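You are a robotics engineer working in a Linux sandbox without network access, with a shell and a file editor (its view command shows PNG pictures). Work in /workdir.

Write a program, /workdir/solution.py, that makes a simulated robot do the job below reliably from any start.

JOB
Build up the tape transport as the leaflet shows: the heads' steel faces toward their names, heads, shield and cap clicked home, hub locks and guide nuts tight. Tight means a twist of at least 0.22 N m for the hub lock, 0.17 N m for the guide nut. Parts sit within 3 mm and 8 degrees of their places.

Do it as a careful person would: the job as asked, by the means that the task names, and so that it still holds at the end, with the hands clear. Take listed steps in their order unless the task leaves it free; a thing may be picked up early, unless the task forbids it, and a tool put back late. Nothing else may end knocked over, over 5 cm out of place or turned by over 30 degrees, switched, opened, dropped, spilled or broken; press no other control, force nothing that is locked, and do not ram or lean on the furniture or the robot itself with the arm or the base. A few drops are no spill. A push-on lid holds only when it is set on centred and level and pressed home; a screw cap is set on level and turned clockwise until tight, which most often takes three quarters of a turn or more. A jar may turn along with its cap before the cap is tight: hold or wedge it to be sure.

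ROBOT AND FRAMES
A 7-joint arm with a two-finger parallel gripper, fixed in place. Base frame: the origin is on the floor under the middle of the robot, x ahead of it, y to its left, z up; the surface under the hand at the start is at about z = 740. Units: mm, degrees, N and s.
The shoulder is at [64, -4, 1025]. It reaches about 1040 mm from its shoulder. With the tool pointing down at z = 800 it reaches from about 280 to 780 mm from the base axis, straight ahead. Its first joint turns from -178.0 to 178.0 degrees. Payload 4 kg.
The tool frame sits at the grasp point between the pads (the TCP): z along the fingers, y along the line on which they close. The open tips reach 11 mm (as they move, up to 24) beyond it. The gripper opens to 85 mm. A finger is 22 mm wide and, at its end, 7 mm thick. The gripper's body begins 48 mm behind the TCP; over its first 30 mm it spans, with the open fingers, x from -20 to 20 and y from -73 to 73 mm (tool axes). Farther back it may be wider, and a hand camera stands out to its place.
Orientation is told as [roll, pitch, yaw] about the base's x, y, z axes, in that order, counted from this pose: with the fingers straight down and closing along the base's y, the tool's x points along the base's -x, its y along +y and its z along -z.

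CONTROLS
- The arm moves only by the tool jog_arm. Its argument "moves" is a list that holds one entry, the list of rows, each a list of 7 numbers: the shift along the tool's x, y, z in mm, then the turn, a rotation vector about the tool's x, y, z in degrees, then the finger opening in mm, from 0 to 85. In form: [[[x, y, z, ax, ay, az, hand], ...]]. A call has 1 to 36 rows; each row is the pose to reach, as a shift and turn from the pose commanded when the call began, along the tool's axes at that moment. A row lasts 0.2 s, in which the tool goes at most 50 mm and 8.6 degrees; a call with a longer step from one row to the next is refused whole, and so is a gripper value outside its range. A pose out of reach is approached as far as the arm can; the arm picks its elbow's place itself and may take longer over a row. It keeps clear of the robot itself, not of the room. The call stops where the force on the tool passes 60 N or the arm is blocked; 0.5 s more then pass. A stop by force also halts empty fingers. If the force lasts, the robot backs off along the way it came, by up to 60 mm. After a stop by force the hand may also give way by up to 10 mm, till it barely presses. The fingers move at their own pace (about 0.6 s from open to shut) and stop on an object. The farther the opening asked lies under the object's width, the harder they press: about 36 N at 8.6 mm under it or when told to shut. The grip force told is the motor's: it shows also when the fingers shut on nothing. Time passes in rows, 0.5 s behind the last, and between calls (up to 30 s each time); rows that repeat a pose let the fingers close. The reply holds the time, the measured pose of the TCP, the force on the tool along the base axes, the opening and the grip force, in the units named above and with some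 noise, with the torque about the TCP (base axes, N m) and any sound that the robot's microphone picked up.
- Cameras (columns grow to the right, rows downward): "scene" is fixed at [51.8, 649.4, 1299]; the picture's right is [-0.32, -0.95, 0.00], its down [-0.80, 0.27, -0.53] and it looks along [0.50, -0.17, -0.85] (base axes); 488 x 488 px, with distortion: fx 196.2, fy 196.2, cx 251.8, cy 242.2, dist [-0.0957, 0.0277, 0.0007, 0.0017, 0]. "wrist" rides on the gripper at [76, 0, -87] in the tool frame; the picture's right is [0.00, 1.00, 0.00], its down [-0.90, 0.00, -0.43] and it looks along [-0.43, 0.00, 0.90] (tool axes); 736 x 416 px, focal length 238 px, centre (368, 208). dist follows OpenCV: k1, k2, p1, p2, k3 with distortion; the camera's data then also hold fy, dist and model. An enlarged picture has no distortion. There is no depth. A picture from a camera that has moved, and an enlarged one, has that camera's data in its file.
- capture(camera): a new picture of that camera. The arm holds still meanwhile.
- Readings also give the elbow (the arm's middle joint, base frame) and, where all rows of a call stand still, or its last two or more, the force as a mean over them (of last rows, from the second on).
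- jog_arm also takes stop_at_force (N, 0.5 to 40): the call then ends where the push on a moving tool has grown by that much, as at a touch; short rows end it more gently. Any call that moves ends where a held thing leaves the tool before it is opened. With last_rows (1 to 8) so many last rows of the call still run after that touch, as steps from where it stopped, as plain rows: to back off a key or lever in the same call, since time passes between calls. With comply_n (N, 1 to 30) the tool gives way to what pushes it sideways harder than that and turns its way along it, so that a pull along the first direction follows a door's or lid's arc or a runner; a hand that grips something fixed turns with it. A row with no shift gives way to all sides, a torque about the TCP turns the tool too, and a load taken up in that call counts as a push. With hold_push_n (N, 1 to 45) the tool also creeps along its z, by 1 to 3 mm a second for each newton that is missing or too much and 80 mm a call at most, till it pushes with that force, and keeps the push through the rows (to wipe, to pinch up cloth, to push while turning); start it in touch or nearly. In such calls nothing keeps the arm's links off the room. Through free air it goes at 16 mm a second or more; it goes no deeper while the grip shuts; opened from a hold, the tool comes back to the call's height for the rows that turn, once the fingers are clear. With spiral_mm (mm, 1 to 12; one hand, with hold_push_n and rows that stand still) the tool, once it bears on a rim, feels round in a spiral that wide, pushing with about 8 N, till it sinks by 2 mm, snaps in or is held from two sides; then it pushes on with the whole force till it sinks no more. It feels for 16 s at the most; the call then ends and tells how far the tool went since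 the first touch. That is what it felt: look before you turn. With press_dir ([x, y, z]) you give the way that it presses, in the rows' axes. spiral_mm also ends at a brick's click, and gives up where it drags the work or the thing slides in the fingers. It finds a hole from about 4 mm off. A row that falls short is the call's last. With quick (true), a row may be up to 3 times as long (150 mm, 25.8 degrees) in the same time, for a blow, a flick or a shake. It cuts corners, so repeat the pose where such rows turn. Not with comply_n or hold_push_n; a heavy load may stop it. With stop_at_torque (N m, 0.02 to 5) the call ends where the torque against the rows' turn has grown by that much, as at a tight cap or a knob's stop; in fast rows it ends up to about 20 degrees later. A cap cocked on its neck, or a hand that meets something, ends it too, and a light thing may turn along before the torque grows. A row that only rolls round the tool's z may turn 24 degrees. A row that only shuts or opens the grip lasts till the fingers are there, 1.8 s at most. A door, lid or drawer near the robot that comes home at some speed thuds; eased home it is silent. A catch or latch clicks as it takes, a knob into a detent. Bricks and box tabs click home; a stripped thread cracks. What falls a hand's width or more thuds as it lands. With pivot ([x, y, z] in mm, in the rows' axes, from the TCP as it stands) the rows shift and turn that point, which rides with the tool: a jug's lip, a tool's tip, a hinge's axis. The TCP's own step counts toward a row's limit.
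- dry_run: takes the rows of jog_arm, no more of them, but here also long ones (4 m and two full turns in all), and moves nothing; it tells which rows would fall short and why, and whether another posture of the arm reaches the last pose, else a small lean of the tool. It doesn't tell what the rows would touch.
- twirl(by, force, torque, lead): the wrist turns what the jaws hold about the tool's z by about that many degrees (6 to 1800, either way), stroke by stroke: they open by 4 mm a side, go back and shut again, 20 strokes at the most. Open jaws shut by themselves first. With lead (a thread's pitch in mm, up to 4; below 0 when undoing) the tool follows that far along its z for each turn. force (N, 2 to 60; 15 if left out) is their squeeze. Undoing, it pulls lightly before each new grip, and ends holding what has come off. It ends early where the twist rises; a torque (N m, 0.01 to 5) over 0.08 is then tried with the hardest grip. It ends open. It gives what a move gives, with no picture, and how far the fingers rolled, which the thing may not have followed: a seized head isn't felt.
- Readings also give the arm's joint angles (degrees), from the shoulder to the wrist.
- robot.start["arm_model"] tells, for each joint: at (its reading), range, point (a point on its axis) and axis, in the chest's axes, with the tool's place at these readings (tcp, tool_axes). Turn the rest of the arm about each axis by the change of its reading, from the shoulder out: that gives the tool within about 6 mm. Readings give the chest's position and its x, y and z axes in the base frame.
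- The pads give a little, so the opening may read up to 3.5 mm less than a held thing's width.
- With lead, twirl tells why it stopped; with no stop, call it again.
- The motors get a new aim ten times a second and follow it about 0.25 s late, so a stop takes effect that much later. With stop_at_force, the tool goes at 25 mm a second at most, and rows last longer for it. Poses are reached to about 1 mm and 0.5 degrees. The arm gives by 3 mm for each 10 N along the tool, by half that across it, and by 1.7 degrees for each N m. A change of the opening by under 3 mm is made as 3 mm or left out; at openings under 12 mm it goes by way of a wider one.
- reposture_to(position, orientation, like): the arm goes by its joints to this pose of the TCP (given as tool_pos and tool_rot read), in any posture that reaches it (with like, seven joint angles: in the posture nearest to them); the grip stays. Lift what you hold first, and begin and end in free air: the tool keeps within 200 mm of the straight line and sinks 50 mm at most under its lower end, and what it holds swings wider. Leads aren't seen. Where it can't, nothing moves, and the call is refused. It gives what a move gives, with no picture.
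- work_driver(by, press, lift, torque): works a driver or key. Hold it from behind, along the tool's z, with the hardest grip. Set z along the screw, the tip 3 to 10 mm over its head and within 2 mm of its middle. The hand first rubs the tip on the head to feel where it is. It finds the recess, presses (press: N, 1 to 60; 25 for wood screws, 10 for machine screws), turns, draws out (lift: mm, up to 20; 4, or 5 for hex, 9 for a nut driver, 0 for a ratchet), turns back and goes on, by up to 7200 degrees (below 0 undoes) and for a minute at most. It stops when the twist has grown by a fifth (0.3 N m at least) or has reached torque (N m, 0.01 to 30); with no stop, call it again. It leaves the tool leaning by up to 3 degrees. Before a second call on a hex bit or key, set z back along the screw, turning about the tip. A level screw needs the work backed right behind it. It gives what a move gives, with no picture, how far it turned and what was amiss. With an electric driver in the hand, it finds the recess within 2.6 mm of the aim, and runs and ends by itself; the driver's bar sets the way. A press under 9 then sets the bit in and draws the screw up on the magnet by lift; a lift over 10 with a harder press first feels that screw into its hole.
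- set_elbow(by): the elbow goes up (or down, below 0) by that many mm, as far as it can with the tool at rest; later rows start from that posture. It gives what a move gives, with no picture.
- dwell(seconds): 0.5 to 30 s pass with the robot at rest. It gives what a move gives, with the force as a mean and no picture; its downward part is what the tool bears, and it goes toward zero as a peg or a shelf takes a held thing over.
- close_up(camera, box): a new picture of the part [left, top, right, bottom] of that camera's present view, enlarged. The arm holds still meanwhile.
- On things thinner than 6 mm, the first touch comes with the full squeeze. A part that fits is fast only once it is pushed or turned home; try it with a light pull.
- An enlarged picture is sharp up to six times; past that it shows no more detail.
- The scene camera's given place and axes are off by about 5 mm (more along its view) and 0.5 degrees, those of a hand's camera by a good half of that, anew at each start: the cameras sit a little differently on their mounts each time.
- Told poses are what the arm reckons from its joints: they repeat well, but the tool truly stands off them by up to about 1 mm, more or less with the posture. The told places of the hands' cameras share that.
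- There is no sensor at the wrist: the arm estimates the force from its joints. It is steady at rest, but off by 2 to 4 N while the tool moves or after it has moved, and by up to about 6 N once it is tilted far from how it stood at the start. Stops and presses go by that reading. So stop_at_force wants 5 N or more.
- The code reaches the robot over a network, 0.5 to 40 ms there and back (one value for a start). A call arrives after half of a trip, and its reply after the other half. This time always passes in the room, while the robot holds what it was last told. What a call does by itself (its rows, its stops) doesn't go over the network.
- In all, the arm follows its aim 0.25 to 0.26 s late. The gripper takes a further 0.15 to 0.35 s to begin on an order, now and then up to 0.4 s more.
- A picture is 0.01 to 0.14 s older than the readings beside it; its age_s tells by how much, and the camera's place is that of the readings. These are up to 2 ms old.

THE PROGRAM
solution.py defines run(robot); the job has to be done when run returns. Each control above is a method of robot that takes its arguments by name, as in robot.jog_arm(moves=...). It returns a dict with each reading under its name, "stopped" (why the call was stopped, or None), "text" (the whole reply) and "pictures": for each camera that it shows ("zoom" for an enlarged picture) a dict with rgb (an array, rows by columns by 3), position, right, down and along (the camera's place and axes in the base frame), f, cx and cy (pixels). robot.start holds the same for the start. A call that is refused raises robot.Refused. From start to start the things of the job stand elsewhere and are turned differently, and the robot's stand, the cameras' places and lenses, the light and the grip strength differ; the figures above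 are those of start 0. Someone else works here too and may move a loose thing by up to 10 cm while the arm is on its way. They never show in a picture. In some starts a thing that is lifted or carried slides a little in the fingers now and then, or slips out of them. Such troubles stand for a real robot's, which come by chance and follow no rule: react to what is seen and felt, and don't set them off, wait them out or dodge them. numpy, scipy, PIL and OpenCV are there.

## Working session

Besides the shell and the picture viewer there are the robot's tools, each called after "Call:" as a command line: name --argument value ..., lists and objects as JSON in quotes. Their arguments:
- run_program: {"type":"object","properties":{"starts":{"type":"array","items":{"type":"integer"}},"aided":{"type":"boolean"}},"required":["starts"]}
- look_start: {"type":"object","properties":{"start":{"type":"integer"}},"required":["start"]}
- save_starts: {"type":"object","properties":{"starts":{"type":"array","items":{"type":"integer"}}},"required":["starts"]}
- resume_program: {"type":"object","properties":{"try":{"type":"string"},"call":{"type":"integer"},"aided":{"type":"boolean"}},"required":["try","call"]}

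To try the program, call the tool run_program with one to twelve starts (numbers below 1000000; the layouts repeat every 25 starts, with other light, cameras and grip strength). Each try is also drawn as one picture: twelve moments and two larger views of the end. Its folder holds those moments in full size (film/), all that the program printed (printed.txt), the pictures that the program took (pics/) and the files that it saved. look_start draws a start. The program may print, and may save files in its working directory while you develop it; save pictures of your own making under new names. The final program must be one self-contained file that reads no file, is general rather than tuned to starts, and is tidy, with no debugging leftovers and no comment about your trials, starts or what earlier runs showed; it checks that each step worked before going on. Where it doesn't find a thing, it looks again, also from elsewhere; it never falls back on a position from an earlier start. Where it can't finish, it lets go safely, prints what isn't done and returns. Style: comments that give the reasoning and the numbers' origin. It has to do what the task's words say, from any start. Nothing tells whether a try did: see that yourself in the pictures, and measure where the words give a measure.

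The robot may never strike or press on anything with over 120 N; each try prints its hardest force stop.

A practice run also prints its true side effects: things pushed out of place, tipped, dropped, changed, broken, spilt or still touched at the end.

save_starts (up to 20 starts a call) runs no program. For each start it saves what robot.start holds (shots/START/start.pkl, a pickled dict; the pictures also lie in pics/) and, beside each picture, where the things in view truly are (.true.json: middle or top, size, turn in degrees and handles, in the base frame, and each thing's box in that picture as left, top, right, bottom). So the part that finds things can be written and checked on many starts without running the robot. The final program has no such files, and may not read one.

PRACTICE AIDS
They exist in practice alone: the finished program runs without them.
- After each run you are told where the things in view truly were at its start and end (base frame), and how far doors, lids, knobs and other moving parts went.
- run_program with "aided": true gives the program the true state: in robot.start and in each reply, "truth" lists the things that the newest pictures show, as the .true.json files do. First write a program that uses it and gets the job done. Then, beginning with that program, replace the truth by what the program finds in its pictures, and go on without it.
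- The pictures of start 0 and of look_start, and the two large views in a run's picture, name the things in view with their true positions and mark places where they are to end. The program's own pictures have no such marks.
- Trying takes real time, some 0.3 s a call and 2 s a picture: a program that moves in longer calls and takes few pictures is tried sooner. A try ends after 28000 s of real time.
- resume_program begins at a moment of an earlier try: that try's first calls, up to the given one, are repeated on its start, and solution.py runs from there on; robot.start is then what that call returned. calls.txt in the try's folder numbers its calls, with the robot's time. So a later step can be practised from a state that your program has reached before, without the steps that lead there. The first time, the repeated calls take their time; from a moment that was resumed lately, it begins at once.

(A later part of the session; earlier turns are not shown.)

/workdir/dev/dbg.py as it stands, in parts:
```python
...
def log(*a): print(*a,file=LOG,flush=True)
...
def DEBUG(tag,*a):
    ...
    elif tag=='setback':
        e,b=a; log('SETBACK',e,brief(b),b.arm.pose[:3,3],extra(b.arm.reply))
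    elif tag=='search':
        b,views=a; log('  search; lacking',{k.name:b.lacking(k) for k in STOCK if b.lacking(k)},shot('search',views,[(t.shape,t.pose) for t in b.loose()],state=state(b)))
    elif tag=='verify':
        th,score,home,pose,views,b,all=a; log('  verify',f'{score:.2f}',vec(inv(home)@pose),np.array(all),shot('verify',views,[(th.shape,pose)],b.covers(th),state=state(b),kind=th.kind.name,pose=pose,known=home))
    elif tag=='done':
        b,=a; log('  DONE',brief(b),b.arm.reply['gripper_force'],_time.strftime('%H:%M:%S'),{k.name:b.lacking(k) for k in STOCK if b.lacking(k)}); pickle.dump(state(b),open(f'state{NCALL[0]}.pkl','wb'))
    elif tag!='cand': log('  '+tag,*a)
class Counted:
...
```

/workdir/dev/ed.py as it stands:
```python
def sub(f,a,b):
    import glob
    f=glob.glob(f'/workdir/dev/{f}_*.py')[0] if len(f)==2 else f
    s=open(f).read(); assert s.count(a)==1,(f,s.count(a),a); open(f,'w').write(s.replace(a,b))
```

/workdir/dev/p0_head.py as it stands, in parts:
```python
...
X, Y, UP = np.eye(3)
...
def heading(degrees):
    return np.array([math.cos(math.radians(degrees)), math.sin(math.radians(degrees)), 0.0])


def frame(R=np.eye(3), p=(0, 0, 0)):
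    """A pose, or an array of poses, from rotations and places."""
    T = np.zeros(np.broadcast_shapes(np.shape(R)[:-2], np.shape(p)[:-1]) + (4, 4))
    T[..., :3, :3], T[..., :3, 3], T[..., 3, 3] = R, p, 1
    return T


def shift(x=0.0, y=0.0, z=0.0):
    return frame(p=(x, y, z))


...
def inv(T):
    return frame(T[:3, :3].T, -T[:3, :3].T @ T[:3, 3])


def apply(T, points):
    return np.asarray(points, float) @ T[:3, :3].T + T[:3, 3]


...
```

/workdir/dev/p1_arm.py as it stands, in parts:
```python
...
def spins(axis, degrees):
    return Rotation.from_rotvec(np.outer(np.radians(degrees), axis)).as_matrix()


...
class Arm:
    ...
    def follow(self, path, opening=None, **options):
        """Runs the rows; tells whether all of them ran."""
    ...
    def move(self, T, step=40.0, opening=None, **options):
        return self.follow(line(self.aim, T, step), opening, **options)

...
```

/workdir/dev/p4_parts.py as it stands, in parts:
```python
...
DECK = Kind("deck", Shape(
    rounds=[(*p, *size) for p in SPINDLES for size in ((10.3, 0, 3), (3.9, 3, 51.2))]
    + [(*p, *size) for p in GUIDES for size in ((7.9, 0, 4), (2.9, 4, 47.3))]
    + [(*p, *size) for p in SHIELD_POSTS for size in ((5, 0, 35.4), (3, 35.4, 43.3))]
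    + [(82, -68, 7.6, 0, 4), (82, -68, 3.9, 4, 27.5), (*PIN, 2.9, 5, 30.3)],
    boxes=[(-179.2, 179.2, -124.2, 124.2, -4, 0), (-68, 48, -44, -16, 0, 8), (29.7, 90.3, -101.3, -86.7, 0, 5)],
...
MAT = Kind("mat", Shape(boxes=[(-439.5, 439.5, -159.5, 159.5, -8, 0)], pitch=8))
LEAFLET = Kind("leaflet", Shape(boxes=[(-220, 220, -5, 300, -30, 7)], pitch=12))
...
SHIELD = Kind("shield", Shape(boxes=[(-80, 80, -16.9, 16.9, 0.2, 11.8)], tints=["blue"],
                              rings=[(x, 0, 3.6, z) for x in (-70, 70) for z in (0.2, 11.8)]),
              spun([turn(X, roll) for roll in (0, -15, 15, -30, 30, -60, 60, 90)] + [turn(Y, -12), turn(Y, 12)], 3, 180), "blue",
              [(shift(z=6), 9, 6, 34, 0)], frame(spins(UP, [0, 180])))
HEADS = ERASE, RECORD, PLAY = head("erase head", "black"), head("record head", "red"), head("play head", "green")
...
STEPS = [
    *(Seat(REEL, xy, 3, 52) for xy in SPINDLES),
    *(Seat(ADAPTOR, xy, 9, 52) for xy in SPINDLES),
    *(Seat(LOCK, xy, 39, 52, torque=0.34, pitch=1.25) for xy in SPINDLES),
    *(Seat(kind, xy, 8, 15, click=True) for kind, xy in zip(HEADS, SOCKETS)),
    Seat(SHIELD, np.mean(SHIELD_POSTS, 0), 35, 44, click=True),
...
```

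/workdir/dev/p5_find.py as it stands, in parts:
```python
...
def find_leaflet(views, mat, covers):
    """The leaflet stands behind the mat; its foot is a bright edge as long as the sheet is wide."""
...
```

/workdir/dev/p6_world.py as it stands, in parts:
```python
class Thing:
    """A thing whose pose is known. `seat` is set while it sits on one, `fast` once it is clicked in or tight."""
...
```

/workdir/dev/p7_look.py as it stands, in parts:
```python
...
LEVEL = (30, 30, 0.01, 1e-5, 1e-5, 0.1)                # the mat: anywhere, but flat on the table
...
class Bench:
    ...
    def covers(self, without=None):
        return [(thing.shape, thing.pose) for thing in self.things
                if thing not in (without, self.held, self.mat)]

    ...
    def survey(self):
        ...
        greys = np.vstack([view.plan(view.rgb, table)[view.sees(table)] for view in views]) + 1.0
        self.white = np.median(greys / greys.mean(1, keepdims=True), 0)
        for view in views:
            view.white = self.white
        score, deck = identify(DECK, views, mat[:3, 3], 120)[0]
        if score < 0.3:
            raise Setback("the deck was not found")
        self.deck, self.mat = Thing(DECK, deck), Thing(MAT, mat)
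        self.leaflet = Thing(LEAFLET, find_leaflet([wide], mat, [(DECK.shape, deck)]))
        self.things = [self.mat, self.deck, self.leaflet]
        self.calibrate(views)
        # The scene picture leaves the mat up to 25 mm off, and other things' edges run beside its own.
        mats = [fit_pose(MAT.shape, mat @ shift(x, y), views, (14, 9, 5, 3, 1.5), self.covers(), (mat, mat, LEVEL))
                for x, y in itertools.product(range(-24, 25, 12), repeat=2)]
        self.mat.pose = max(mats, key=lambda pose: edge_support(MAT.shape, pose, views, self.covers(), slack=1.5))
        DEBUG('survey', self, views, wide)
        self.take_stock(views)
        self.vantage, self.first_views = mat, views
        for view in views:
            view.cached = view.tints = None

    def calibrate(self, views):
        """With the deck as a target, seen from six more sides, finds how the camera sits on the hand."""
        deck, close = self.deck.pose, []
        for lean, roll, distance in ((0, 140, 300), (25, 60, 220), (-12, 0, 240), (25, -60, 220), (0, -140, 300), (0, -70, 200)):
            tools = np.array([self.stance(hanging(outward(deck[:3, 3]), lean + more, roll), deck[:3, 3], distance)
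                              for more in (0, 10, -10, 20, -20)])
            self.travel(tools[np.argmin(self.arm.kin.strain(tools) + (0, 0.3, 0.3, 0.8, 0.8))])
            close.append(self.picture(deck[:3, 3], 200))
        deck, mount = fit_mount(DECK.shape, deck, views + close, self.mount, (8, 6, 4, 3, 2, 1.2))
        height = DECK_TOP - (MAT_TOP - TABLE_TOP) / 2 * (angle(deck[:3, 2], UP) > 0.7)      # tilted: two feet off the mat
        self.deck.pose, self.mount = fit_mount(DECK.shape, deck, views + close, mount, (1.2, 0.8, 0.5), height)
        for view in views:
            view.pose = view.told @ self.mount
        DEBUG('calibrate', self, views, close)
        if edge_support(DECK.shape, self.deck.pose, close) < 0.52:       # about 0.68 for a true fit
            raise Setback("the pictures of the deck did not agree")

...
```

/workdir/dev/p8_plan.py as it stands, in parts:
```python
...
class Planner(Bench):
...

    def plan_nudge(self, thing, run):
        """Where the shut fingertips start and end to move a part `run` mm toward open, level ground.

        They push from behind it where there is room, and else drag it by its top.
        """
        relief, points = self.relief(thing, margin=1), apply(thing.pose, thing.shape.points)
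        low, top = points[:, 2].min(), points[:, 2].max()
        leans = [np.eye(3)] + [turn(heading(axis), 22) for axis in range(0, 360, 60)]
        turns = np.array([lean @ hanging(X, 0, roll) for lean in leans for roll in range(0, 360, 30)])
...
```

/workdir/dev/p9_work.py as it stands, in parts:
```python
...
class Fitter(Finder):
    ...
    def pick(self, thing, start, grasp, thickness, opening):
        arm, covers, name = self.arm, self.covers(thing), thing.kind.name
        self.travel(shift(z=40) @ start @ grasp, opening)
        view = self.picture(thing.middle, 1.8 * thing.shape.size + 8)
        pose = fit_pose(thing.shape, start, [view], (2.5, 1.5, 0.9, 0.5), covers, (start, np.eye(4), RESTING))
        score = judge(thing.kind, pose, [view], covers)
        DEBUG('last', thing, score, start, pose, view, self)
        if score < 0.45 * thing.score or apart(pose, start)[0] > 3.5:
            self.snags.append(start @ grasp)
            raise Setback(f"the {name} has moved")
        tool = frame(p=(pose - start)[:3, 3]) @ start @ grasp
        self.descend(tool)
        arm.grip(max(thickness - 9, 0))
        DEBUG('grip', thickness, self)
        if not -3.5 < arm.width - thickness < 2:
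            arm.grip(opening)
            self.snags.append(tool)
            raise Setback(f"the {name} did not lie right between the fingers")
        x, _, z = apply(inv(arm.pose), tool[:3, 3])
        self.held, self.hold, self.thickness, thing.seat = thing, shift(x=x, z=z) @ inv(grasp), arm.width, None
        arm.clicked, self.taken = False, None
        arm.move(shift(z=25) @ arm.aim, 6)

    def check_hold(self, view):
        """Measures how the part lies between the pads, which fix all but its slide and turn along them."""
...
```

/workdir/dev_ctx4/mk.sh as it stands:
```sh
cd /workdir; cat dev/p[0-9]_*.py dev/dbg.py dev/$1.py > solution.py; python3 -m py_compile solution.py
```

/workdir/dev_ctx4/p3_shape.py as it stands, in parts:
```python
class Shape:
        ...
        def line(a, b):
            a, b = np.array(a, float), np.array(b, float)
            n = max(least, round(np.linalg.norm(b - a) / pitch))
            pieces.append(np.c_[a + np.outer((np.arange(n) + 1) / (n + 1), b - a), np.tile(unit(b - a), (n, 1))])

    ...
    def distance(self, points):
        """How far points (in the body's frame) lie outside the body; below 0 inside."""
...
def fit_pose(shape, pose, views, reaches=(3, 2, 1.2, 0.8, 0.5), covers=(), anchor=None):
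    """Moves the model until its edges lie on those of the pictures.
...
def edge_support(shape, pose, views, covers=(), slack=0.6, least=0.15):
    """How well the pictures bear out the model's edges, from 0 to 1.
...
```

```bash
cd /workdir && cat dev/p5_find.py; cat dev/ed.py dev/lib0.py dev/e9.py dev/e10.py dev/e13.py; ls /tmp/*.py
```

```text
def level_grid(centre, cell, nx, ny=None):
    x, y = np.meshgrid(np.arange(-nx, nx + 1), np.arange(-(ny or nx), (ny or nx) + 1))
    return np.dstack([x, y, 0 * x]) * cell + centre


def edge_field(image):
    """The edges of an image as cosine and sine of twice their direction; faint ones count less."""
    light = np.log(image.astype(np.float32) + 20)
    gx, gy = (cv2.Sobel(light, cv2.CV_32F, *d) / 8 for d in ((1, 0), (0, 1)))
    a, b = (gy * gy - gx * gx).sum(2), -2 * (gx * gy).sum(2)
    return np.stack([a, b]) / (np.hypot(a, b) + 0.05 ** 2)


def bustle(field, radius):
    """How thickly edges of different directions lie round each place; one straight edge counts nothing."""
    a, b, busy = (blur(layer, radius) for layer in (*field, np.hypot(*field)))
    return busy - np.hypot(a, b)


def tint_weights(shape, seen):
    """Shares of the skin's patches in the colour score: a small patch of its own colour counts much."""
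    solids = shape.skin[:, 7].astype(int)
    weights = {}
    for name in set(shape.tints) - {None}:
        area = seen * np.isin(solids, [i for i, tint in enumerate(shape.tints) if tint == name])
        weights[name] = area / np.sqrt(area.sum(-1, keepdims=True) + 1e-6)
    total = sum(w.sum(-1, keepdims=True) for w in weights.values())
    return {name: w / (total + 1e-6) for name, w in weights.items()}


def matches(shape, R, views, spot, span, covers):
    """For each attitude R, the pose near a spot on the ground whose outline and colours match best, as (score, pose).

    The model is laid over each picture at every shift; the pictures' scores are then added up for each place in space.
    """
    cell = max(shape.size / 28, 0.9)
    n, k = math.ceil(span / cell), math.ceil(1.5 * shape.size / cell)
    rise = -((shape.points - shape.middle) @ R[:, 2].T).min(0)
    middles = spot + rise[:, None] * UP
    centre = spot + rise.mean() * UP
    places = np.array(list(itertools.product(range(-n, n + 1), range(-n, n + 1), np.array([-6, -3, 0, 3, 6]) / cell)))
    margin = n + math.ceil(8 / cell)
    grid = level_grid(centre, cell, k + margin)
    # In doubt, a thing lies low and on the ground.
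    total = np.add.outer(np.float32(-0.003 * rise), np.float32(-0.003 * cell * np.abs(places[:, 2])))
    for view in views:
        eye = view.pose[:3, 3]
        seen = view.sees(grid, covers).astype(np.float32)
        if seen[k:-k, k:-k].mean() < 0.3:
            continue

        def flat(points):
            ray = np.einsum("nij,nkj->nki", R, points - shape.middle) + middles[:, None] - eye
            return (eye[:2] + ray[..., :2] * (centre[2] - eye[2]) / ray[..., 2:] - centre[:2]) / cell

        eyes = np.einsum("nij,ni->nj", R, eye - middles) + shape.middle
        points, directions, shown = shape.edges(eyes, every=2)
        at = flat(points)
        dx, dy = np.moveaxis(unit(flat(points + 0.1 * directions) - at), -1, 0)
        share = shown / (shown.sum(1, keepdims=True) + 1e-6)
        layers = [(blur(field * seen, 0.7), at, share * weight) for field, weight in
                  zip(edge_field(view.plan(view.rgb, grid)), (dx * dx - dy * dy, 2 * dx * dy))]
        at = flat(np.broadcast_to(shape.skin[:, :3], (len(R), len(shape.skin), 3)))
        layers += [(view.plan(view.tint(name), grid) * seen, at, 0.6 * weight)
                   for name, weight in tint_weights(shape, shape.faces(eyes)).items()]
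        score = 0
        for image, at, weight in layers:
            rows, items = np.nonzero(weight)
            x, y = np.clip(np.rint(at[rows, items]).astype(int) + k, 0, 2 * k).T
            used, columns = np.unique(y * (2 * k + 1) + x, return_inverse=True)
            windows = np.lib.stride_tricks.sliding_window_view(image, (2 * margin + 1,) * 2)[divmod(used, 2 * k + 1)]
            model = sparse.csr_matrix((weight[rows, items].astype(np.float32), (rows, columns)), (len(R), len(used)))
            score += model @ windows.reshape(len(used), (2 * margin + 1) ** 2)
        slant = (centre - eye)[:2] / (eye[2] - centre[2])
        x, y = np.clip(np.rint(places[:, :2] + places[:, 2:] * slant).astype(int) + margin, 0, 2 * margin).T
        for sums, scores in zip(total, score):
            sums += scores[y * (2 * margin + 1) + x]
    return zip(total.max(1), frame(R, middles + places[total.argmax(1)] * cell - R @ shape.middle))


def guesses(kind, views, spot, span, covers, count):
    """The poses near a spot that match best and differ from one another. Blocks of attitudes keep the arrays small."""
    blocks, poses = np.array_split(kind.attitudes, math.ceil(len(kind.attitudes) / 550)), []
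    found = [match for block in blocks for match in matches(kind.shape, block, views, spot, span, covers)]
    for _, pose in sorted(found, key=lambda match: -match[0]):
        if all((angle(pose[:3, 2], other[:3, 2]) if kind.round else apart(pose, other)[1]) > 22 for other in poses):
            poses.append(pose)
            if len(poses) == count:
                break
    return poses


def spill(kind, pose, view):
    """How much of the thing's colour lies 4 mm outside its outline, where there should be none."""
    if kind.tint in ("steel", "pale", "green"):       # the table's and the mat's own colours
        return 0.0
    middle = apply(pose, kind.shape.middle)
    centre, ways = view.project(middle), np.array([heading(a)[:2] for a in range(0, 360, 15)])
    support = ((view.project(apply(pose, kind.shape.points)) - centre) @ ways.T).max(0)
    support += 4 * view.f / np.linalg.norm(middle - view.pose[:3, 3])
    radii = (support / np.maximum(ways @ ways.T, 1e-3)).min(1)
    return sample(view.tint(kind.tint), (centre + radii[:, None] * ways)[None]).mean()


def judge(kind, pose, views, covers=()):
    """How well the pictures bear out a pose, from 0 to 1: its edges, and less so its colours."""
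    shape = kind.shape
    edges = edge_support(shape, pose, views, covers, slack=max(0.7, shape.size / 120))
    points, fits, areas = apply(pose, shape.skin[:, :3]), [], []
    for view in views:
        seen = shape.faces(apply(inv(pose), view.pose[None, :3, 3]))[0] * view.sees(points, covers)
        pixels = view.project(points)[None]
        fit = sum(weight @ sample(view.tint(name), pixels)[0] for name, weight in tint_weights(shape, seen).items())
        fits.append(min(1.0, fit / 0.8) * ramp(spill(kind, pose, view), 0.8, 0.3))
        areas.append(seen.sum())
    return edges * (0.25 + 0.75 * np.average(fits, weights=areas)) if sum(areas) else 0.0


def settle(shape, pose, views, covers=(), reach=None):
    """Fits a guess. One picture alone hardly tells the height, which is then kept as it is."""
    reach = reach or max(2.0, shape.size / 22)
    middle = apply(pose, shape.middle)[None]
    spread = 2.0 if sum(view.sees(middle, covers)[0] for view in views) > 1 else 0.1
    return fit_pose(shape, pose, views, np.geomspace(reach, 0.7, 4), covers, (pose, np.eye(4), (9, 9, spread, 1, 1, 1)))


def identify(kind, views, spot, span, covers=()):
    """The three best poses of a thing near a spot on the ground, as (score, pose), best first."""
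    views = [view for view in views if view.sees(level_grid(spot + 4 * UP, kind.shape.size / 2, 1), covers).any()]
    poses = [settle(kind.shape, pose, views, covers) for pose in guesses(kind, views, spot, span, covers, 3)]
    return sorted(((judge(kind, pose, views, covers), pose) for pose in poses), key=lambda found: -found[0])


class Chart:
    """Pictures laid onto a level grid, to find the spots where a kind of thing may lie.

    `trust` weighs the scores of what is found at these spots.
    """

    CELL = 2.0

    def __init__(self, views, grid, allowed, trust):
        self.views, self.grid, self.trust = views, grid, trust
        self.fields = [edge_field(view.plan(view.rgb, grid)) for view in views]
        self.seen, self.known = [view.sees(grid) & allowed for view in views], 0

    def likeness(self, number, seen, kind, radius):
        """Blobs of the thing's colour and size, with circles of its radius or with edges of all directions."""
        view, field = self.views[number], self.fields[number] * seen
        tint = view.plan(view.tint(kind.tint), self.grid) * seen
        inner = blur(tint, 0.6 * radius)
        blob = inner - blur(tint, 1.5 * radius) / (blur(seen, 1.5 * radius) + 0.01)
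        if kind.round:
            x, y = np.meshgrid(*[np.arange(-math.ceil(radius) - 4, math.ceil(radius) + 5)] * 2)
            ring = np.exp(-((np.hypot(x, y) - radius) / 1.2) ** 2)
            ring = ring / ring.sum() * -np.exp(2j * np.arctan2(y, x))
            circle = cv2.filter2D(field[0], -1, ring.real) + cv2.filter2D(field[1], -1, ring.imag)
            return 0.5 * blob + circle * ramp(inner, 0, 0.5)
        return 0.5 * np.maximum(blob, 0) + 2 * bustle(field, radius) * ramp(inner, 0, 0.4) if kind in HEADS else blob

    def spots(self, kind, count, covers):
        """The likeliest spots that no known thing covers, best first."""
        radius = (kind.shape.rounds[0, 2] if kind.round else 0.5 * kind.shape.size) / self.CELL
        score = np.zeros(self.grid.shape[:2], np.float32)
        for number, (view, seen) in enumerate(zip(self.views, self.seen)):
            seen[seen] = view.sees(self.grid[seen], covers[self.known:])
            seen = cv2.erode(seen.astype(np.float32), np.ones((3, 3)))
            score += blur(cv2.dilate(np.maximum(self.likeness(number, seen, kind, radius) * seen, 0) ** 2, np.ones((5, 5))), 2)
        self.known = len(covers)
        score /= np.maximum(blur(np.sum(self.seen, 0, np.float32), 3), 1)
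        spots = []
        while len(spots) < count and score.max() > 0.06 ** 2:
            row, column = np.unravel_index(score.argmax(), score.shape)
            spots.append(self.grid[row, column])
            cv2.circle(score, (int(column), int(row)), int(1.3 * radius) + 5, 0, -1)
        return spots


class ChangeChart(Chart):
    """Compares pictures with earlier ones from the same places: this shows a part however it has fallen."""

    def __init__(self, views, earlier, grid, trust):
        super().__init__(views, grid, True, trust)
        self.changed = []
        for view, old, seen in zip(views, earlier, self.seen):
            seen &= old.sees(grid)
            ratio = np.log((view.plan(view.rgb, grid) + np.float32(20)) / (old.plan(old.rgb, grid) + np.float32(20)))
            self.changed.append(ramp(np.linalg.norm(ratio - np.median(ratio[seen], 0), axis=2), 0.15, 0.4))

    def likeness(self, number, seen, kind, radius):
        """Changes with an outline in them; a place that a part has left shows the mat's edge at the most."""
        return bustle(self.fields[number] * self.changed[number] * seen, radius) * math.sqrt(radius)


def find_mat(view):
    """The mat in the scene picture, as (score, pose): a green oblong with no green around its two ends."""
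    cell = 8.0
    x, y, _ = np.abs(np.moveaxis(level_grid(0, cell, 61, 26), -1, 0))
    inner = (x < MAT.shape.boxes[0, 1]) & (y < MAT.shape.boxes[0, 3])
    wings, border = inner & (x > 190), ~inner & (x > 190)        # the deck hides the middle
    kernel = (wings / wings.sum() - border / border.sum()).astype(np.float32)
    found = []
    for yaw in np.arange(-180, 0, 1.5):
        plane = frame(turn(UP, yaw), (0, 0, MAT_TOP))
        grid = apply(plane, level_grid(550 * Y, cell, 112, 68))
        image, seen = view.plan(view.rgb, grid), view.sees(grid)
        lit = seen & (image.max(2) > 60)
        if lit.any():
            light = np.log(image.astype(np.float32) + 20)
            green = np.minimum(light[..., 1] - light[..., 0], light[..., 1] - light[..., 2])
            green = ramp(green - np.median(green[lit]), 0, 0.15) * seen
            score = cv2.filter2D(green, -1, kernel, borderType=cv2.BORDER_CONSTANT)
            found.append((score.max(), frame(plane[:3, :3], grid.reshape(-1, 3)[score.argmax()])))
    return max(found, key=lambda item: item[0], default=(0, None))


def find_leaflet(views, mat, covers):
    """The leaflet stands behind the mat; its foot is a bright edge as long as the sheet is wide."""
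    cell, found = 2.0, []
    for yaw in np.arange(-30, 30.5, 1.0):
        plane = mat @ frame(turn(UP, yaw), (0, 280, TABLE_TOP - MAT_TOP))
        grid = apply(plane, level_grid(0, cell, 200, 65))
        behind = apply(inv(mat), grid)[..., 1] > MAT.shape.boxes[0, 3] + 20       # the mat's own edge looks much like it
        total = weight = 0
        for view in views:
            light = np.log(view.plan(view.rgb, grid).mean(2) + 20)
            seen = view.sees(grid, covers) & behind
            total += np.clip(np.roll(light, -2, 0) - np.roll(light, 2, 0), 0, 0.12) * seen
            weight += seen
        score = cv2.blur(total / np.maximum(weight, 1), (round(420 / cell), 1))[2:-2]
        found.append((score.max(), frame(plane[:3, :3], grid[2:-2].reshape(-1, 3)[score.argmax()])))
    return max(found, key=lambda item: item[0])[1] @ frame(turn(X, LEAFLET_SLOPE))


def sub(f,a,b):
    import glob
    f=glob.glob(f'/workdir/dev/{f}_*.py')[0] if len(f)==2 else f
    s=open(f).read(); assert s.count(a)==1,(f,s.count(a),a); open(f,'w').write(s.replace(a,b))
import glob,time,sys,os,pickle,json
for f in sorted(glob.glob('/workdir/dev/p[0-9]_*.py'))+['/workdir/dev/draw.py']: exec(compile(open(f).read(),f,'exec'))
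np.set_printoptions(precision=2,suppress=True,linewidth=200)
def vec(T): return np.r_[T[:3,3],Rotation.from_matrix(T[:3,:3]).as_rotvec(degrees=True)]
def DEBUG(*a): pass
def unpack(d,mount,white,w=85):
    v=View(d,mount,white); v.covers=[(hand_shape(d.get('w',w)),d['hand'])]; return v
def bench(st):
    S=pickle.load(open(glob.glob(f'/workdir/runs/02[01]_start{st}/survey.pkl')[0],'rb'))
    class R: start=pickle.load(open(f'/workdir/shots/{st}/start.pkl','rb'))
    b=Bench(R); b.mount,b.white=S['mount'],S['white']
    b.deck,b.mat,b.leaflet=Thing(DECK,S['deck']),Thing(MAT,S['mat']),Thing(LEAFLET,S['leaflet']); b.things=[b.mat,b.deck,b.leaflet]
    return b,[unpack(d,b.mount,b.white) for d in S['views']],[unpack(d,b.mount,b.white) for d in S['close']]
def truth(st): return json.load(open(f'/workdir/shots/{st}/pics/000_scene.true.json'))['things']
def crop(V,t,half=45,n=130,cov=()):
    v=max(V,key=lambda v:v.sees(level_grid(t.middle,15,1),cov).sum()+0.1*unit(v.pose[:3,3]-t.middle)[2])
    c=v.project(t.middle); r=max(half,t.shape.size*1.1)*0.6*v.f/np.linalg.norm(v.pose[:3,3]-t.middle); k=n/2/r
    im=draw(v,[(t.shape,t.pose)],k); im=cv2.getRectSubPix(im,(n,n),tuple(map(float,(c+.5)*k)))
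    cv2.putText(im,f'{t.kind.name[:8]} {t.score:.2f}',(2,12),0,0.42,(0,255,255),1); return im
KINDS={k.name:k for k in (*STOCK,DECK,MAT,LEAFLET)}
def load(path):
    """a d###.pkl file -> (bench, views, data)"""
    D=pickle.load(open(path,'rb')); S=D['state']; folder=os.path.dirname(path)
    class R: start=pickle.load(open(folder+'/start.pkl','rb'))
    b=Fitter(R); b.mount,b.white=S['mount'],S['white']
    for name,pose,score,seat in S['things']:
        t=Thing(KINDS[name],pose,score); t.seat=None if seat is None else STEPS[seat]; b.things.append(t)
    b.mat,b.deck,b.leaflet=b.things[:3]
    if S['held'] is not None: b.held,b.hold=b.things[S['held']],S['hold']
    V=[]
    for d in D['views']:
        v=View(dict(d,rgb=cv2.imdecode(d['rgb'],1)),b.mount,b.white); v.covers=[(hand_shape(round(d['w'])),d['hand'])]; V.append(v)
    b.arm.pose=b.arm.aim=D['views'][-1]['hand']; b.arm.width=D['views'][-1]['w']
    return b,V,D
def near(b,D): return min((t for t in b.things if t.kind.name==D['kind']),key=lambda t:np.linalg.norm(t.pose[:3,3]-D['pose'][:3,3]))
def zoom(v,p,half,n=400,items=(),cov=()):
    c=v.project(p); r=half*v.f/np.linalg.norm(v.pose[:3,3]-p); k=n/2/r
    return cv2.getRectSubPix(draw(v,items,k,cov),(n,n),tuple(map(float,(c+.5)*k)))
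real_run=run
def run(robot):
    pickle.dump(robot.start,open('start.pkl','wb')); real_run(Counted(robot))
real_run=run; real_fit=Fitter.fit
def quick_fit(self,seat):
    if not seat.torque: return real_fit(self,seat)
    thing=next((t for t in self.things if t.seat is seat),None) or self.bring(seat); self.height_on(thing,seat)
Fitter.fit=quick_fit
def run(robot):
    pickle.dump(robot.start,open('start.pkl','wb')); real_run(Counted(robot))
real_run=run; real_fit=Fitter.fit
def quick_fit(self,seat):
    if not seat.torque: return real_fit(self,seat)
    thing=next((t for t in self.things if t.seat is seat),None) or self.bring(seat); self.height_on(thing,seat)
Fitter.fit=quick_fit
RNG=[None]; real_pick=Fitter.pick; real_follow=Arm.follow; ARMED=[None]
def pick(self,*a):
    real_pick(self,*a); ARMED[0]=self if RNG[0].random()<0.3 else None
def follow(self,path,opening=None,**o):
    b=ARMED[0]
    if b is None or not b.held or len(path)<8 or o: return real_follow(self,path,opening,**o)
    ARMED[0]=None; n=min(len(path),36); k=int(RNG[0].integers(1,n-3)); P=np.array(path[:min(n,k+4)]); steps=inv(self.aim)@P
    rows=np.c_[steps[:,:3,3],Rotation.from_matrix(steps[:,:3,:3]).as_rotvec(degrees=True),np.where(np.arange(len(P))<k,self.opening,b.thickness+8)]
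    self.note(self.robot.jog_arm(moves=[rows.tolist()]),P[-1]); heard=extra(self.reply); real_follow(self,[self.aim]); log('  TESTDROP',b.held.kind.name,k,n,P[min(k+2,len(P)-1),:3,3],heard)
    self.reply['stopped']='the held thing left the tool'; return False
Fitter.pick=pick; Arm.follow=follow
def run(robot):
    RNG[0]=np.random.default_rng(int(abs(robot.start['pictures']['wrist']['rgb'].astype(int).sum())))
    pickle.dump(robot.start,open('start.pkl','wb')); real_run(Counted(robot))
/tmp/a.py
/tmp/e.py
/tmp/patch.py
/tmp/t1.py
/tmp/t10.py
/tmp/t11.py
/tmp/t12.py
/tmp/t13.py
/tmp/t2.py
/tmp/t3.py
/tmp/t4.py
/tmp/t5.py
/tmp/t6.py
/tmp/t7.py
/tmp/t8.py
/tmp/t9.py
```

```bash
cd /workdir && cp -r dev/p*.py dev/bak/ && python3 - <<'E'
exec(open('dev/ed.py').read())
sub('p7','''        self.leaflet = Thing(LEAFLET, find_leaflet([wide], mat, [(DECK.shape, deck)]))
        self.things = [self.mat, self.deck, self.leaflet]
        self.calibrate(views)
        # The scene picture leaves the mat up to 25 mm off, and other things' edges run beside its own.
        mats = [fit_pose(MAT.shape, mat @ shift(x, y), views, (14, 9, 5, 3, 1.5), self.covers(), (mat, mat, LEVEL))
                for x, y in itertools.product(range(-24, 25, 12), repeat=2)]
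        self.mat.pose = max(mats, key=lambda pose: edge_support(MAT.shape, pose, views, self.covers(), slack=1.5))
''','''        self.things = [self.mat, self.deck]
        self.fit_mat(mat, views)
        self.leaflet = Thing(LEAFLET, find_leaflet([wide, *views], self.mat.pose, self.covers()))
        self.things.append(self.leaflet)
        self.calibrate(views)
        self.fit_mat(mat, views)
''')
sub('p7','''    def calibrate(self, views):''','''    def fit_mat(self, guess, views):
        """The scene picture leaves the mat up to 25 mm off, and other things' edges run beside its own."""
        mats = [fit_pose(MAT.shape, guess @ shift(x, y), views, (14, 9, 5, 3, 1.5), self.covers(), (guess, guess, LEVEL))
                for x, y in itertools.product(range(-24, 25, 12), repeat=2)]
        self.mat.pose = max(mats, key=lambda pose: edge_support(MAT.shape, pose, views, self.covers(), slack=1.5))

    def calibrate(self, views):''')
sub('p8','''    def plan_nudge(self, thing, run):''','''    def way_out(self, thing):
        """The least sideways shift after which a part can be lifted without catching under a fitted one."""
        points = apply(thing.pose, thing.shape.points[::3])
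        column = np.vstack([points + rise * UP for rise in range(4, 45, 4)])
        fitted = [other for other in self.things if other.seat and other is not thing]
        steps = [run * heading(way) for run in (0, 4, 8, 12, 16) for way in range(0, 360, 30 if run else 360)]
        return next((step for step in steps if all(
            other.shape.distance(apply(inv(other.pose), column + step)).min() > 1 for other in fitted)), steps[0])

    def plan_nudge(self, thing, run):''')
sub('p9','''        arm.move(shift(z=25) @ arm.aim, 6)

    def check_hold''','''        aside = frame(p=self.way_out(thing) + UP) @ arm.aim
        DEBUG('aside', (aside - arm.aim)[:3, 3])
        arm.follow(line(arm.aim, aside, 3) + line(aside, shift(z=24) @ aside, 6))

    def check_hold''')
sub('p4','''              [(shift(z=6), 9, 6, 34, 0)], frame(spins(UP, [0, 180])))''','''              [(shift(x, 0, 6), 9, 6, 34, x / 7) for x in (0, 30, 55)], frame(spins(UP, [0, 180])))''')
sub('/workdir/dev/dbg.py','''    elif tag!='cand':''','''    elif tag=='aside':
        if np.abs(a[0][:2]).max()>0.1: log('  ASIDE',a[0])
    elif tag!='cand':''')
E
cat > dev/e15.py <<'E'
real_run=run
STEPS[:]=STEPS[6:10]
def run(robot):
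    k=int(robot.start['tool_pos'][0]*10)%2
    SHIELD.grips=[SHIELD.grips[1+k]]; log('shield grip',k)
    pickle.dump(robot.start,open('start.pkl','wb')); real_run(Counted(robot))
E
sh dev/mk.sh e15; cat dev/p3_shape.py | head -130
```

```text
class Shape:
    """A body made of upright cylinders and boxes, with the edges that a camera sees on it.

    rounds: (x, y, radius, z0, z1); boxes: (x0, x1, y0, y1, z0, z1); rings (x, y, radius, z) and
    panels (x0, x1, y0, y1, z) are outlines drawn on its level faces: holes and printing; curves are
    rows of points on other edges.
    Plain boxes take up room but show no edges. Tints name the colours of the rounds, then the boxes.
    Edge points lie `pitch` apart, but a straight edge has `least` of them, and a ring four times as many.
    """

    def __init__(self, rounds=(), boxes=(), rings=(), panels=(), curves=(), plain=(), tints=(), pitch=2.0, least=3):
        self.rounds = np.array(rounds, float).reshape(-1, 5)
        self.boxes = np.array([*boxes, *plain], float).reshape(-1, 6)
        self.tints = list(tints)
        self.pitch = pitch
        pieces = []

        def ring(x, y, r, z):
            a = np.linspace(0, 2 * np.pi, max(4 * least, round(2 * np.pi * r / pitch)), endpoint=False) + 0.1
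            pieces.append(np.c_[x + r * np.cos(a), y + r * np.sin(a), z + 0 * a, -np.sin(a), np.cos(a), 0 * a])

        def line(a, b):
            a, b = np.array(a, float), np.array(b, float)
            n = max(least, round(np.linalg.norm(b - a) / pitch))
            pieces.append(np.c_[a + np.outer((np.arange(n) + 1) / (n + 1), b - a), np.tile(unit(b - a), (n, 1))])

        def panel(x0, x1, y0, y1, z):
            corners = [(x0, y0, z), (x1, y0, z), (x1, y1, z), (x0, y1, z)]
            for i in range(4):
                line(corners[i - 1], corners[i])

        for x, y, r, z0, z1 in self.rounds:
            ring(x, y, r, z0)
            ring(x, y, r, z1)
        for x0, x1, y0, y1, z0, z1 in boxes:
            panel(x0, x1, y0, y1, z0)
            panel(x0, x1, y0, y1, z1)
            for x, y in itertools.product((x0, x1), (y0, y1)):
                line((x, y, z0), (x, y, z1))
        for item in rings:
            ring(*item)
        for item in panels:
            panel(*item)
        pieces += [np.c_[curve, unit(np.gradient(curve, axis=0))] for curve in curves]
        self.fixed = np.vstack(pieces)
        self.walls = np.array([(x, y, r, z, side) for x, y, r, z0, z1 in self.rounds for side in (-1, 1)
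                               for z in np.linspace(z0, z1, max(2, round((z1 - z0) / pitch)) + 2)[1:-1]])
        self.skin = self.patches()
        self.points = np.vstack([self.fixed[::2, :3], self.skin[:, :3]])
        self.middle = (self.points.min(0) + self.points.max(0)) / 2
        self.size = np.linalg.norm(self.points - self.middle, axis=1).max()

    def patches(self):
        """Small patches of the surface, as rows of place, normal, area and the solid's number."""
        def cells(low, high):
            n = int(np.clip((high - low) / (2.5 * self.pitch), 2, 16))
            return low + (np.arange(n) + 0.5) * (high - low) / n

        rows = []
        for number, (x, y, r, z0, z1) in enumerate(self.rounds):
            around, heights, radii = cells(0, 2 * np.pi * r) / r, cells(z0, z1), cells(0.35 * r, r)
            for c, s in zip(np.cos(around), np.sin(around)):
                rows += [(x + r * c, y + r * s, z, c, s, 0, 2 * np.pi * r * (z1 - z0) / len(around) / len(heights), number)
                         for z in heights]
                rows += [(x + d * c, y + d * s, z, 0, 0, up, 2 * np.pi * d * 0.65 * r / len(around) / len(radii), number)
                         for d in radii for z, up in ((z0, -1), (z1, 1))]
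        for number, box in enumerate(self.boxes, len(self.rounds)):
            spans = box.reshape(3, 2)
            for axis, side in itertools.product(range(3), (0, 1)):
                places = list(itertools.product(*(spans[i, side:side + 1] if i == axis else cells(*spans[i])
                                                  for i in range(3))))
                area = np.prod(np.delete(np.diff(spans), axis)) / len(places)
                rows += [(*p, *np.eye(3)[axis] * (2 * side - 1), area, number) for p in places]
        rows = np.array(rows)
        return rows[self.distance(rows[:, :3] + 0.2 * rows[:, 3:6]) > 0]

    def distance(self, points):
        """How far points (in the body's frame) lie outside the body; below 0 inside."""
        x, y, z = np.moveaxis(points, -1, 0)
        gaps = [(np.maximum(x0 - x, x - x1), np.maximum(y0 - y, y - y1), np.maximum(z0 - z, z - z1))
                for x0, x1, y0, y1, z0, z1 in self.boxes]
        gaps += [(np.hypot(x - cx, y - cy) - r, np.maximum(z0 - z, z - z1)) for cx, cy, r, z0, z1 in self.rounds]
        return np.min([np.sqrt(sum(np.maximum(g, 0) ** 2 for g in gap)) + np.minimum(np.max(gap, 0), 0)
                       for gap in gaps], 0)

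    def entry(self, points, way, shrink=0.0):
        """At what share of `way` rays from the points enter the body (its own frame); inf for a miss."""
        way = np.where(np.abs(way) < 1e-9, 1e-9, way)
        spans = []
        for box in self.boxes:
            a, b = (box[0::2] + shrink - points) / way, (box[1::2] - shrink - points) / way
            spans.append((np.minimum(a, b).max(-1), np.maximum(a, b).min(-1)))
        flat = (way[..., :2] ** 2).sum(-1)
        for x, y, r, z0, z1 in self.rounds:
            off = points[..., :2] - (x, y)
            mid = -(off * way[..., :2]).sum(-1) / flat
            half = np.sqrt(np.maximum(mid ** 2 - ((off ** 2).sum(-1) - (r - shrink) ** 2) / flat, 0))
            a, b = (z0 + shrink - points[..., 2]) / way[..., 2], (z1 - shrink - points[..., 2]) / way[..., 2]
            spans.append((np.maximum(mid - half, np.minimum(a, b)), np.minimum(mid + half, np.maximum(a, b))))
        return np.min([np.where((enter < leave) & (leave > 0), enter, np.inf) for enter, leave in spans], 0)

    def hides(self, points, eye):
        """Whether the body stands between each point and the eye (both in its own frame)."""
        return self.entry(points, eye - points, shrink=0.1) < 1

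    def edges(self, eyes, every=1):
        """Edge points, their directions and whether they show, for eyes (n, 3) in the body's frame."""
        items = np.broadcast_to(self.fixed, (len(eyes),) + self.fixed.shape)
        if len(self.walls):
            x, y, r, z, side = self.walls.T
            dx, dy = eyes[:, :1] - x, eyes[:, 1:2] - y
            a = np.arctan2(dy, dx) + side * np.arccos(np.minimum(r / np.maximum(np.hypot(dx, dy), 1e-6), 1))
            sides = np.stack([x + r * np.cos(a), y + r * np.sin(a), z + 0 * a, 0 * a, 0 * a, 1 + 0 * a], -1)
            items = np.concatenate([items, sides], 1)
        points, directions = items[:, ::every, :3], items[:, ::every, 3:]
        sight = unit(eyes[:, None] - points)
        end_on = np.abs((sight * directions).sum(-1)) > 0.96
        return points, directions, ~self.hides(points, eyes[:, None]) & ~end_on

    def faces(self, eyes):
        """How large each patch of the skin looks from each eye (n, 3); 0 where it is hidden."""
        points, normals = self.skin[:, :3], self.skin[:, 3:6]
        facing = np.maximum((unit(eyes[:, None] - points) * normals).sum(-1), 0)
        return facing * self.skin[:, 6] * ~self.hides(points, eyes[:, None])


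def sample(image, pixels):
    flat = np.ascontiguousarray(pixels, np.float32).reshape(-1, pixels.shape[-2], 2)
    out = cv2.remap(image, flat, None, cv2.INTER_LINEAR, borderMode=cv2.BORDER_REPLICATE)
    return out.reshape(pixels.shape[:-1] + image.shape[2:])
```

Call:
run_program --starts '[55,52,58,91]'

```text
start 55: the program ran to its end; ended at 562 s after 259 calls; force stops 0; side effects: none; picture: runs/055_start55/film.png
truly, at the start (base frame, mm): transport deck middle [452.0, 344.0, 791.0], turned -128.0 degrees; reel table middle [346.0, 552.0, 758.0], turned -45.0 degrees; hub adaptor middle [266.0, 650.0, 763.0], turned -58.0 degrees; guide flange middle [304.0, 464.0, 752.0], turned 148.0 degrees; guide flange middle [216.0, 507.0, 752.0], turned -84.0 degrees; guide sleeve middle [207.0, 438.0, 756.0], turned 127.0 degrees; reel table middle [707.0, 191.0, 758.0], turned -45.0 degrees; hub adaptor middle [790.0, 108.0, 763.0], turned -45.0 degrees; guide flange middle [754.0, 294.0, 744.0], turned -138.0 degrees; guide flange middle [723.0, 52.0, 752.0], turned 6.0 degrees; guide sleeve middle [901.0, 136.0, 748.0], turned -120.0 degrees; pinch roller middle [757.0, -77.0, 748.0], turned -37.0 degrees; hub lock middle [177.0, 614.0, 756.0], turned -107.0 degrees; guide nut middle [108.0, 581.0, 753.0], turned -64.0 degrees; hub lock middle [822.0, -37.0, 748.0], turned -84.0 degrees; guide nut middle [665.0, 29.0, 754.0], turned -45.0 degrees
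truly, at the end (base frame, mm): transport deck middle [453.0, 344.0, 791.0], turned -128.0 degrees; reel table middle [346.0, 552.0, 758.0], turned -45.0 degrees; hub adaptor middle [266.0, 650.0, 763.0], turned -58.0 degrees; guide flange middle [304.0, 464.0, 752.0], turned 148.0 degrees; guide flange middle [216.0, 507.0, 752.0], turned -84.0 degrees; guide sleeve middle [207.0, 438.0, 756.0], turned 127.0 degrees; reel table middle [707.0, 191.0, 758.0], turned -45.0 degrees; hub adaptor middle [790.0, 108.0, 763.0], turned -45.0 degrees; guide flange middle [754.0, 294.0, 744.0], turned -138.0 degrees; guide flange middle [723.0, 52.0, 752.0], turned 6.0 degrees; guide sleeve middle [901.0, 136.0, 748.0], turned -120.0 degrees; pinch roller middle [757.0, -77.0, 748.0], turned -37.0 degrees; hub lock middle [177.0, 614.0, 756.0], turned -107.0 degrees; hub lock middle [822.0, -37.0, 748.0], turned -84.0 degrees; guide nut middle [665.0, 29.0, 754.0], turned -45.0 degrees; black erase head middle [461.0, 404.0, 799.0], turned -128.0 degrees
All parts are fitted.

start 52: the program ran to its end; ended at 575 s after 258 calls; force stops 0; side effects: none; picture: runs/055_start52/film.png
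truly, at the start (base frame, mm): transport deck middle [436.0, 342.0, 791.0], turned 45.0 degrees; reel table middle [311.0, 587.0, 758.0], turned -45.0 degrees; hub adaptor middle [248.0, 670.0, 763.0], turned -33.0 degrees; guide flange middle [264.0, 480.0, 752.0], turned -127.0 degrees; guide flange middle [129.0, 580.0, 752.0], turned 144.0 degrees; guide sleeve middle [209.0, 588.0, 756.0], turned 171.0 degrees; reel table middle [670.0, 307.0, 758.0], turned 36.0 degrees; hub adaptor middle [754.0, 144.0, 763.0], turned -45.0 degrees; guide flange middle [589.0, 223.0, 752.0], turned 126.0 degrees; guide flange middle [880.0, 136.0, 744.0], turned 154.0 degrees; guide sleeve middle [840.0, 205.0, 748.0], turned -118.0 degrees; pinch roller middle [648.0, 37.0, 756.0], turned 144.0 degrees; hub lock middle [40.0, 550.0, 756.0], turned -28.0 degrees; guide nut middle [173.0, 622.0, 754.0], turned -158.0 degrees; hub lock middle [787.0, 25.0, 748.0], turned -57.0 degrees; guide nut middle [776.0, 219.0, 751.0], turned 47.0 degrees
truly, at the end (base frame, mm): transport deck middle [436.0, 342.0, 791.0], turned 45.0 degrees; reel table middle [311.0, 587.0, 758.0], turned -45.0 degrees; hub adaptor middle [248.0, 670.0, 763.0], turned -33.0 degrees; guide flange middle [264.0, 480.0, 752.0], turned -126.0 degrees; guide flange middle [129.0, 580.0, 752.0], turned 144.0 degrees; guide sleeve middle [209.0, 588.0, 756.0], turned 171.0 degrees; reel table middle [670.0, 307.0, 758.0], turned 36.0 degrees; hub adaptor middle [699.0, 176.0, 763.0], turned -45.0 degrees; guide flange middle [589.0, 223.0, 752.0], turned 126.0 degrees; guide flange middle [880.0, 136.0, 744.0], turned 154.0 degrees; guide sleeve middle [840.0, 205.0, 748.0], turned -118.0 degrees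; pinch roller middle [648.0, 37.0, 756.0], turned 144.0 degrees; hub lock middle [40.0, 550.0, 756.0], turned -28.0 degrees; guide nut middle [173.0, 622.0, 754.0], turned -158.0 degrees; hub lock middle [787.0, 25.0, 748.0], turned -57.0 degrees; guide nut middle [776.0, 219.0, 751.0], turned 47.0 degrees
All parts are fitted.

start 58: the program ran to its end; ended at 474 s after 200 calls; force stops 0; side effects: none; picture: runs/055_start58/film.png
truly, at the start (base frame, mm): transport deck middle [495.0, 269.0, 794.0], turned -45.0 degrees; reel table middle [382.0, 516.0, 758.0], turned -45.0 degrees; hub adaptor middle [267.0, 652.0, 763.0], turned 124.0 degrees; guide flange middle [321.0, 400.0, 752.0], turned 97.0 degrees; guide flange middle [284.0, 489.0, 752.0], turned -45.0 degrees; guide sleeve middle [209.0, 594.0, 756.0], turned -22.0 degrees; reel table middle [742.0, 156.0, 758.0], turned -45.0 degrees; hub adaptor middle [819.0, -119.0, 755.0], turned -131.0 degrees; guide flange middle [740.0, -149.0, 744.0], turned -133.0 degrees; guide flange middle [969.0, 44.0, 744.0], turned -154.0 degrees; guide sleeve middle [906.0, 64.0, 756.0], turned -153.0 degrees; pinch roller middle [649.0, 23.0, 756.0], turned -139.0 degrees; hub lock middle [230.0, 548.0, 756.0], turned -45.0 degrees; guide nut middle [220.0, 474.0, 754.0], turned -45.0 degrees; hub lock middle [815.0, 84.0, 756.0], turned -158.0 degrees; guide nut middle [862.0, -42.0, 746.0], turned 52.0 degrees
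truly, at the end (base frame, mm): transport deck middle [495.0, 269.0, 794.0], turned -45.0 degrees; reel table middle [382.0, 516.0, 758.0], turned -45.0 degrees; hub adaptor middle [267.0, 652.0, 763.0], turned 124.0 degrees; guide flange middle [321.0, 400.0, 752.0], turned 97.0 degrees; guide flange middle [284.0, 489.0, 752.0], turned -45.0 degrees; guide sleeve middle [209.0, 594.0, 756.0], turned -22.0 degrees; reel table middle [742.0, 156.0, 758.0], turned -45.0 degrees; hub adaptor middle [819.0, -119.0, 755.0], turned -131.0 degrees; guide flange middle [740.0, -149.0, 744.0], turned -133.0 degrees; guide flange middle [969.0, 44.0, 744.0], turned -154.0 degrees; guide sleeve middle [906.0, 64.0, 756.0], turned -153.0 degrees; pinch roller middle [649.0, 23.0, 756.0], turned -139.0 degrees; hub lock middle [230.0, 548.0, 756.0], turned -45.0 degrees; guide nut middle [220.0, 474.0, 754.0], turned -45.0 degrees; hub lock middle [815.0, 84.0, 756.0], turned -158.0 degrees; guide nut middle [862.0, -42.0, 746.0], turned 52.0 degrees
All parts are fitted.

start 91: the program ran to its end; ended at 557 s after 234 calls; force stops 0; side effects: none; picture: runs/055_start91/film.png
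truly, at the start (base frame, mm): transport deck middle [424.0, 339.0, 794.0], turned -45.0 degrees; reel table middle [311.0, 587.0, 758.0], turned -45.0 degrees; hub adaptor middle [230.0, 688.0, 763.0], turned -69.0 degrees; guide flange middle [231.0, 490.0, 752.0], turned -140.0 degrees; guide flange middle [213.0, 560.0, 752.0], turned -45.0 degrees; guide sleeve middle [82.0, 587.0, 756.0], turned -169.0 degrees; reel table middle [672.0, 226.0, 758.0], turned -45.0 degrees; hub adaptor middle [853.0, 189.0, 755.0], turned -22.0 degrees; guide flange middle [732.0, 315.0, 744.0], turned 130.0 degrees; guide flange middle [748.0, 47.0, 752.0], turned 33.0 degrees; guide sleeve middle [790.0, 57.0, 750.0], turned -143.0 degrees; pinch roller middle [625.0, 103.0, 756.0], turned -74.0 degrees; hub lock middle [114.0, 645.0, 756.0], turned 109.0 degrees; guide nut middle [141.0, 519.0, 754.0], turned -176.0 degrees; hub lock middle [677.0, 68.0, 756.0], turned -24.0 degrees; guide nut middle [723.0, -63.0, 746.0], turned -74.0 degrees
truly, at the end (base frame, mm): transport deck middle [424.0, 340.0, 794.0], turned -45.0 degrees; reel table middle [311.0, 587.0, 758.0], turned -45.0 degrees; hub adaptor middle [230.0, 688.0, 763.0], turned -69.0 degrees; guide flange middle [231.0, 490.0, 752.0], turned -140.0 degrees; guide flange middle [213.0, 560.0, 752.0], turned -45.0 degrees; guide sleeve middle [82.0, 587.0, 756.0], turned -169.0 degrees; reel table middle [672.0, 226.0, 758.0], turned -45.0 degrees; hub adaptor middle [853.0, 189.0, 755.0], turned -22.0 degrees; guide flange middle [732.0, 315.0, 744.0], turned 130.0 degrees; guide flange middle [748.0, 47.0, 752.0], turned 33.0 degrees; guide sleeve middle [790.0, 57.0, 750.0], turned -143.0 degrees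; pinch roller middle [625.0, 103.0, 756.0], turned -74.0 degrees; hub lock middle [114.0, 645.0, 756.0], turned 109.0 degrees; guide nut middle [141.0, 519.0, 754.0], turned -176.0 degrees; hub lock middle [677.0, 68.0, 756.0], turned -24.0 degrees; guide nut middle [723.0, -63.0, 746.0], turned -74.0 degrees
All parts are fitted.
```

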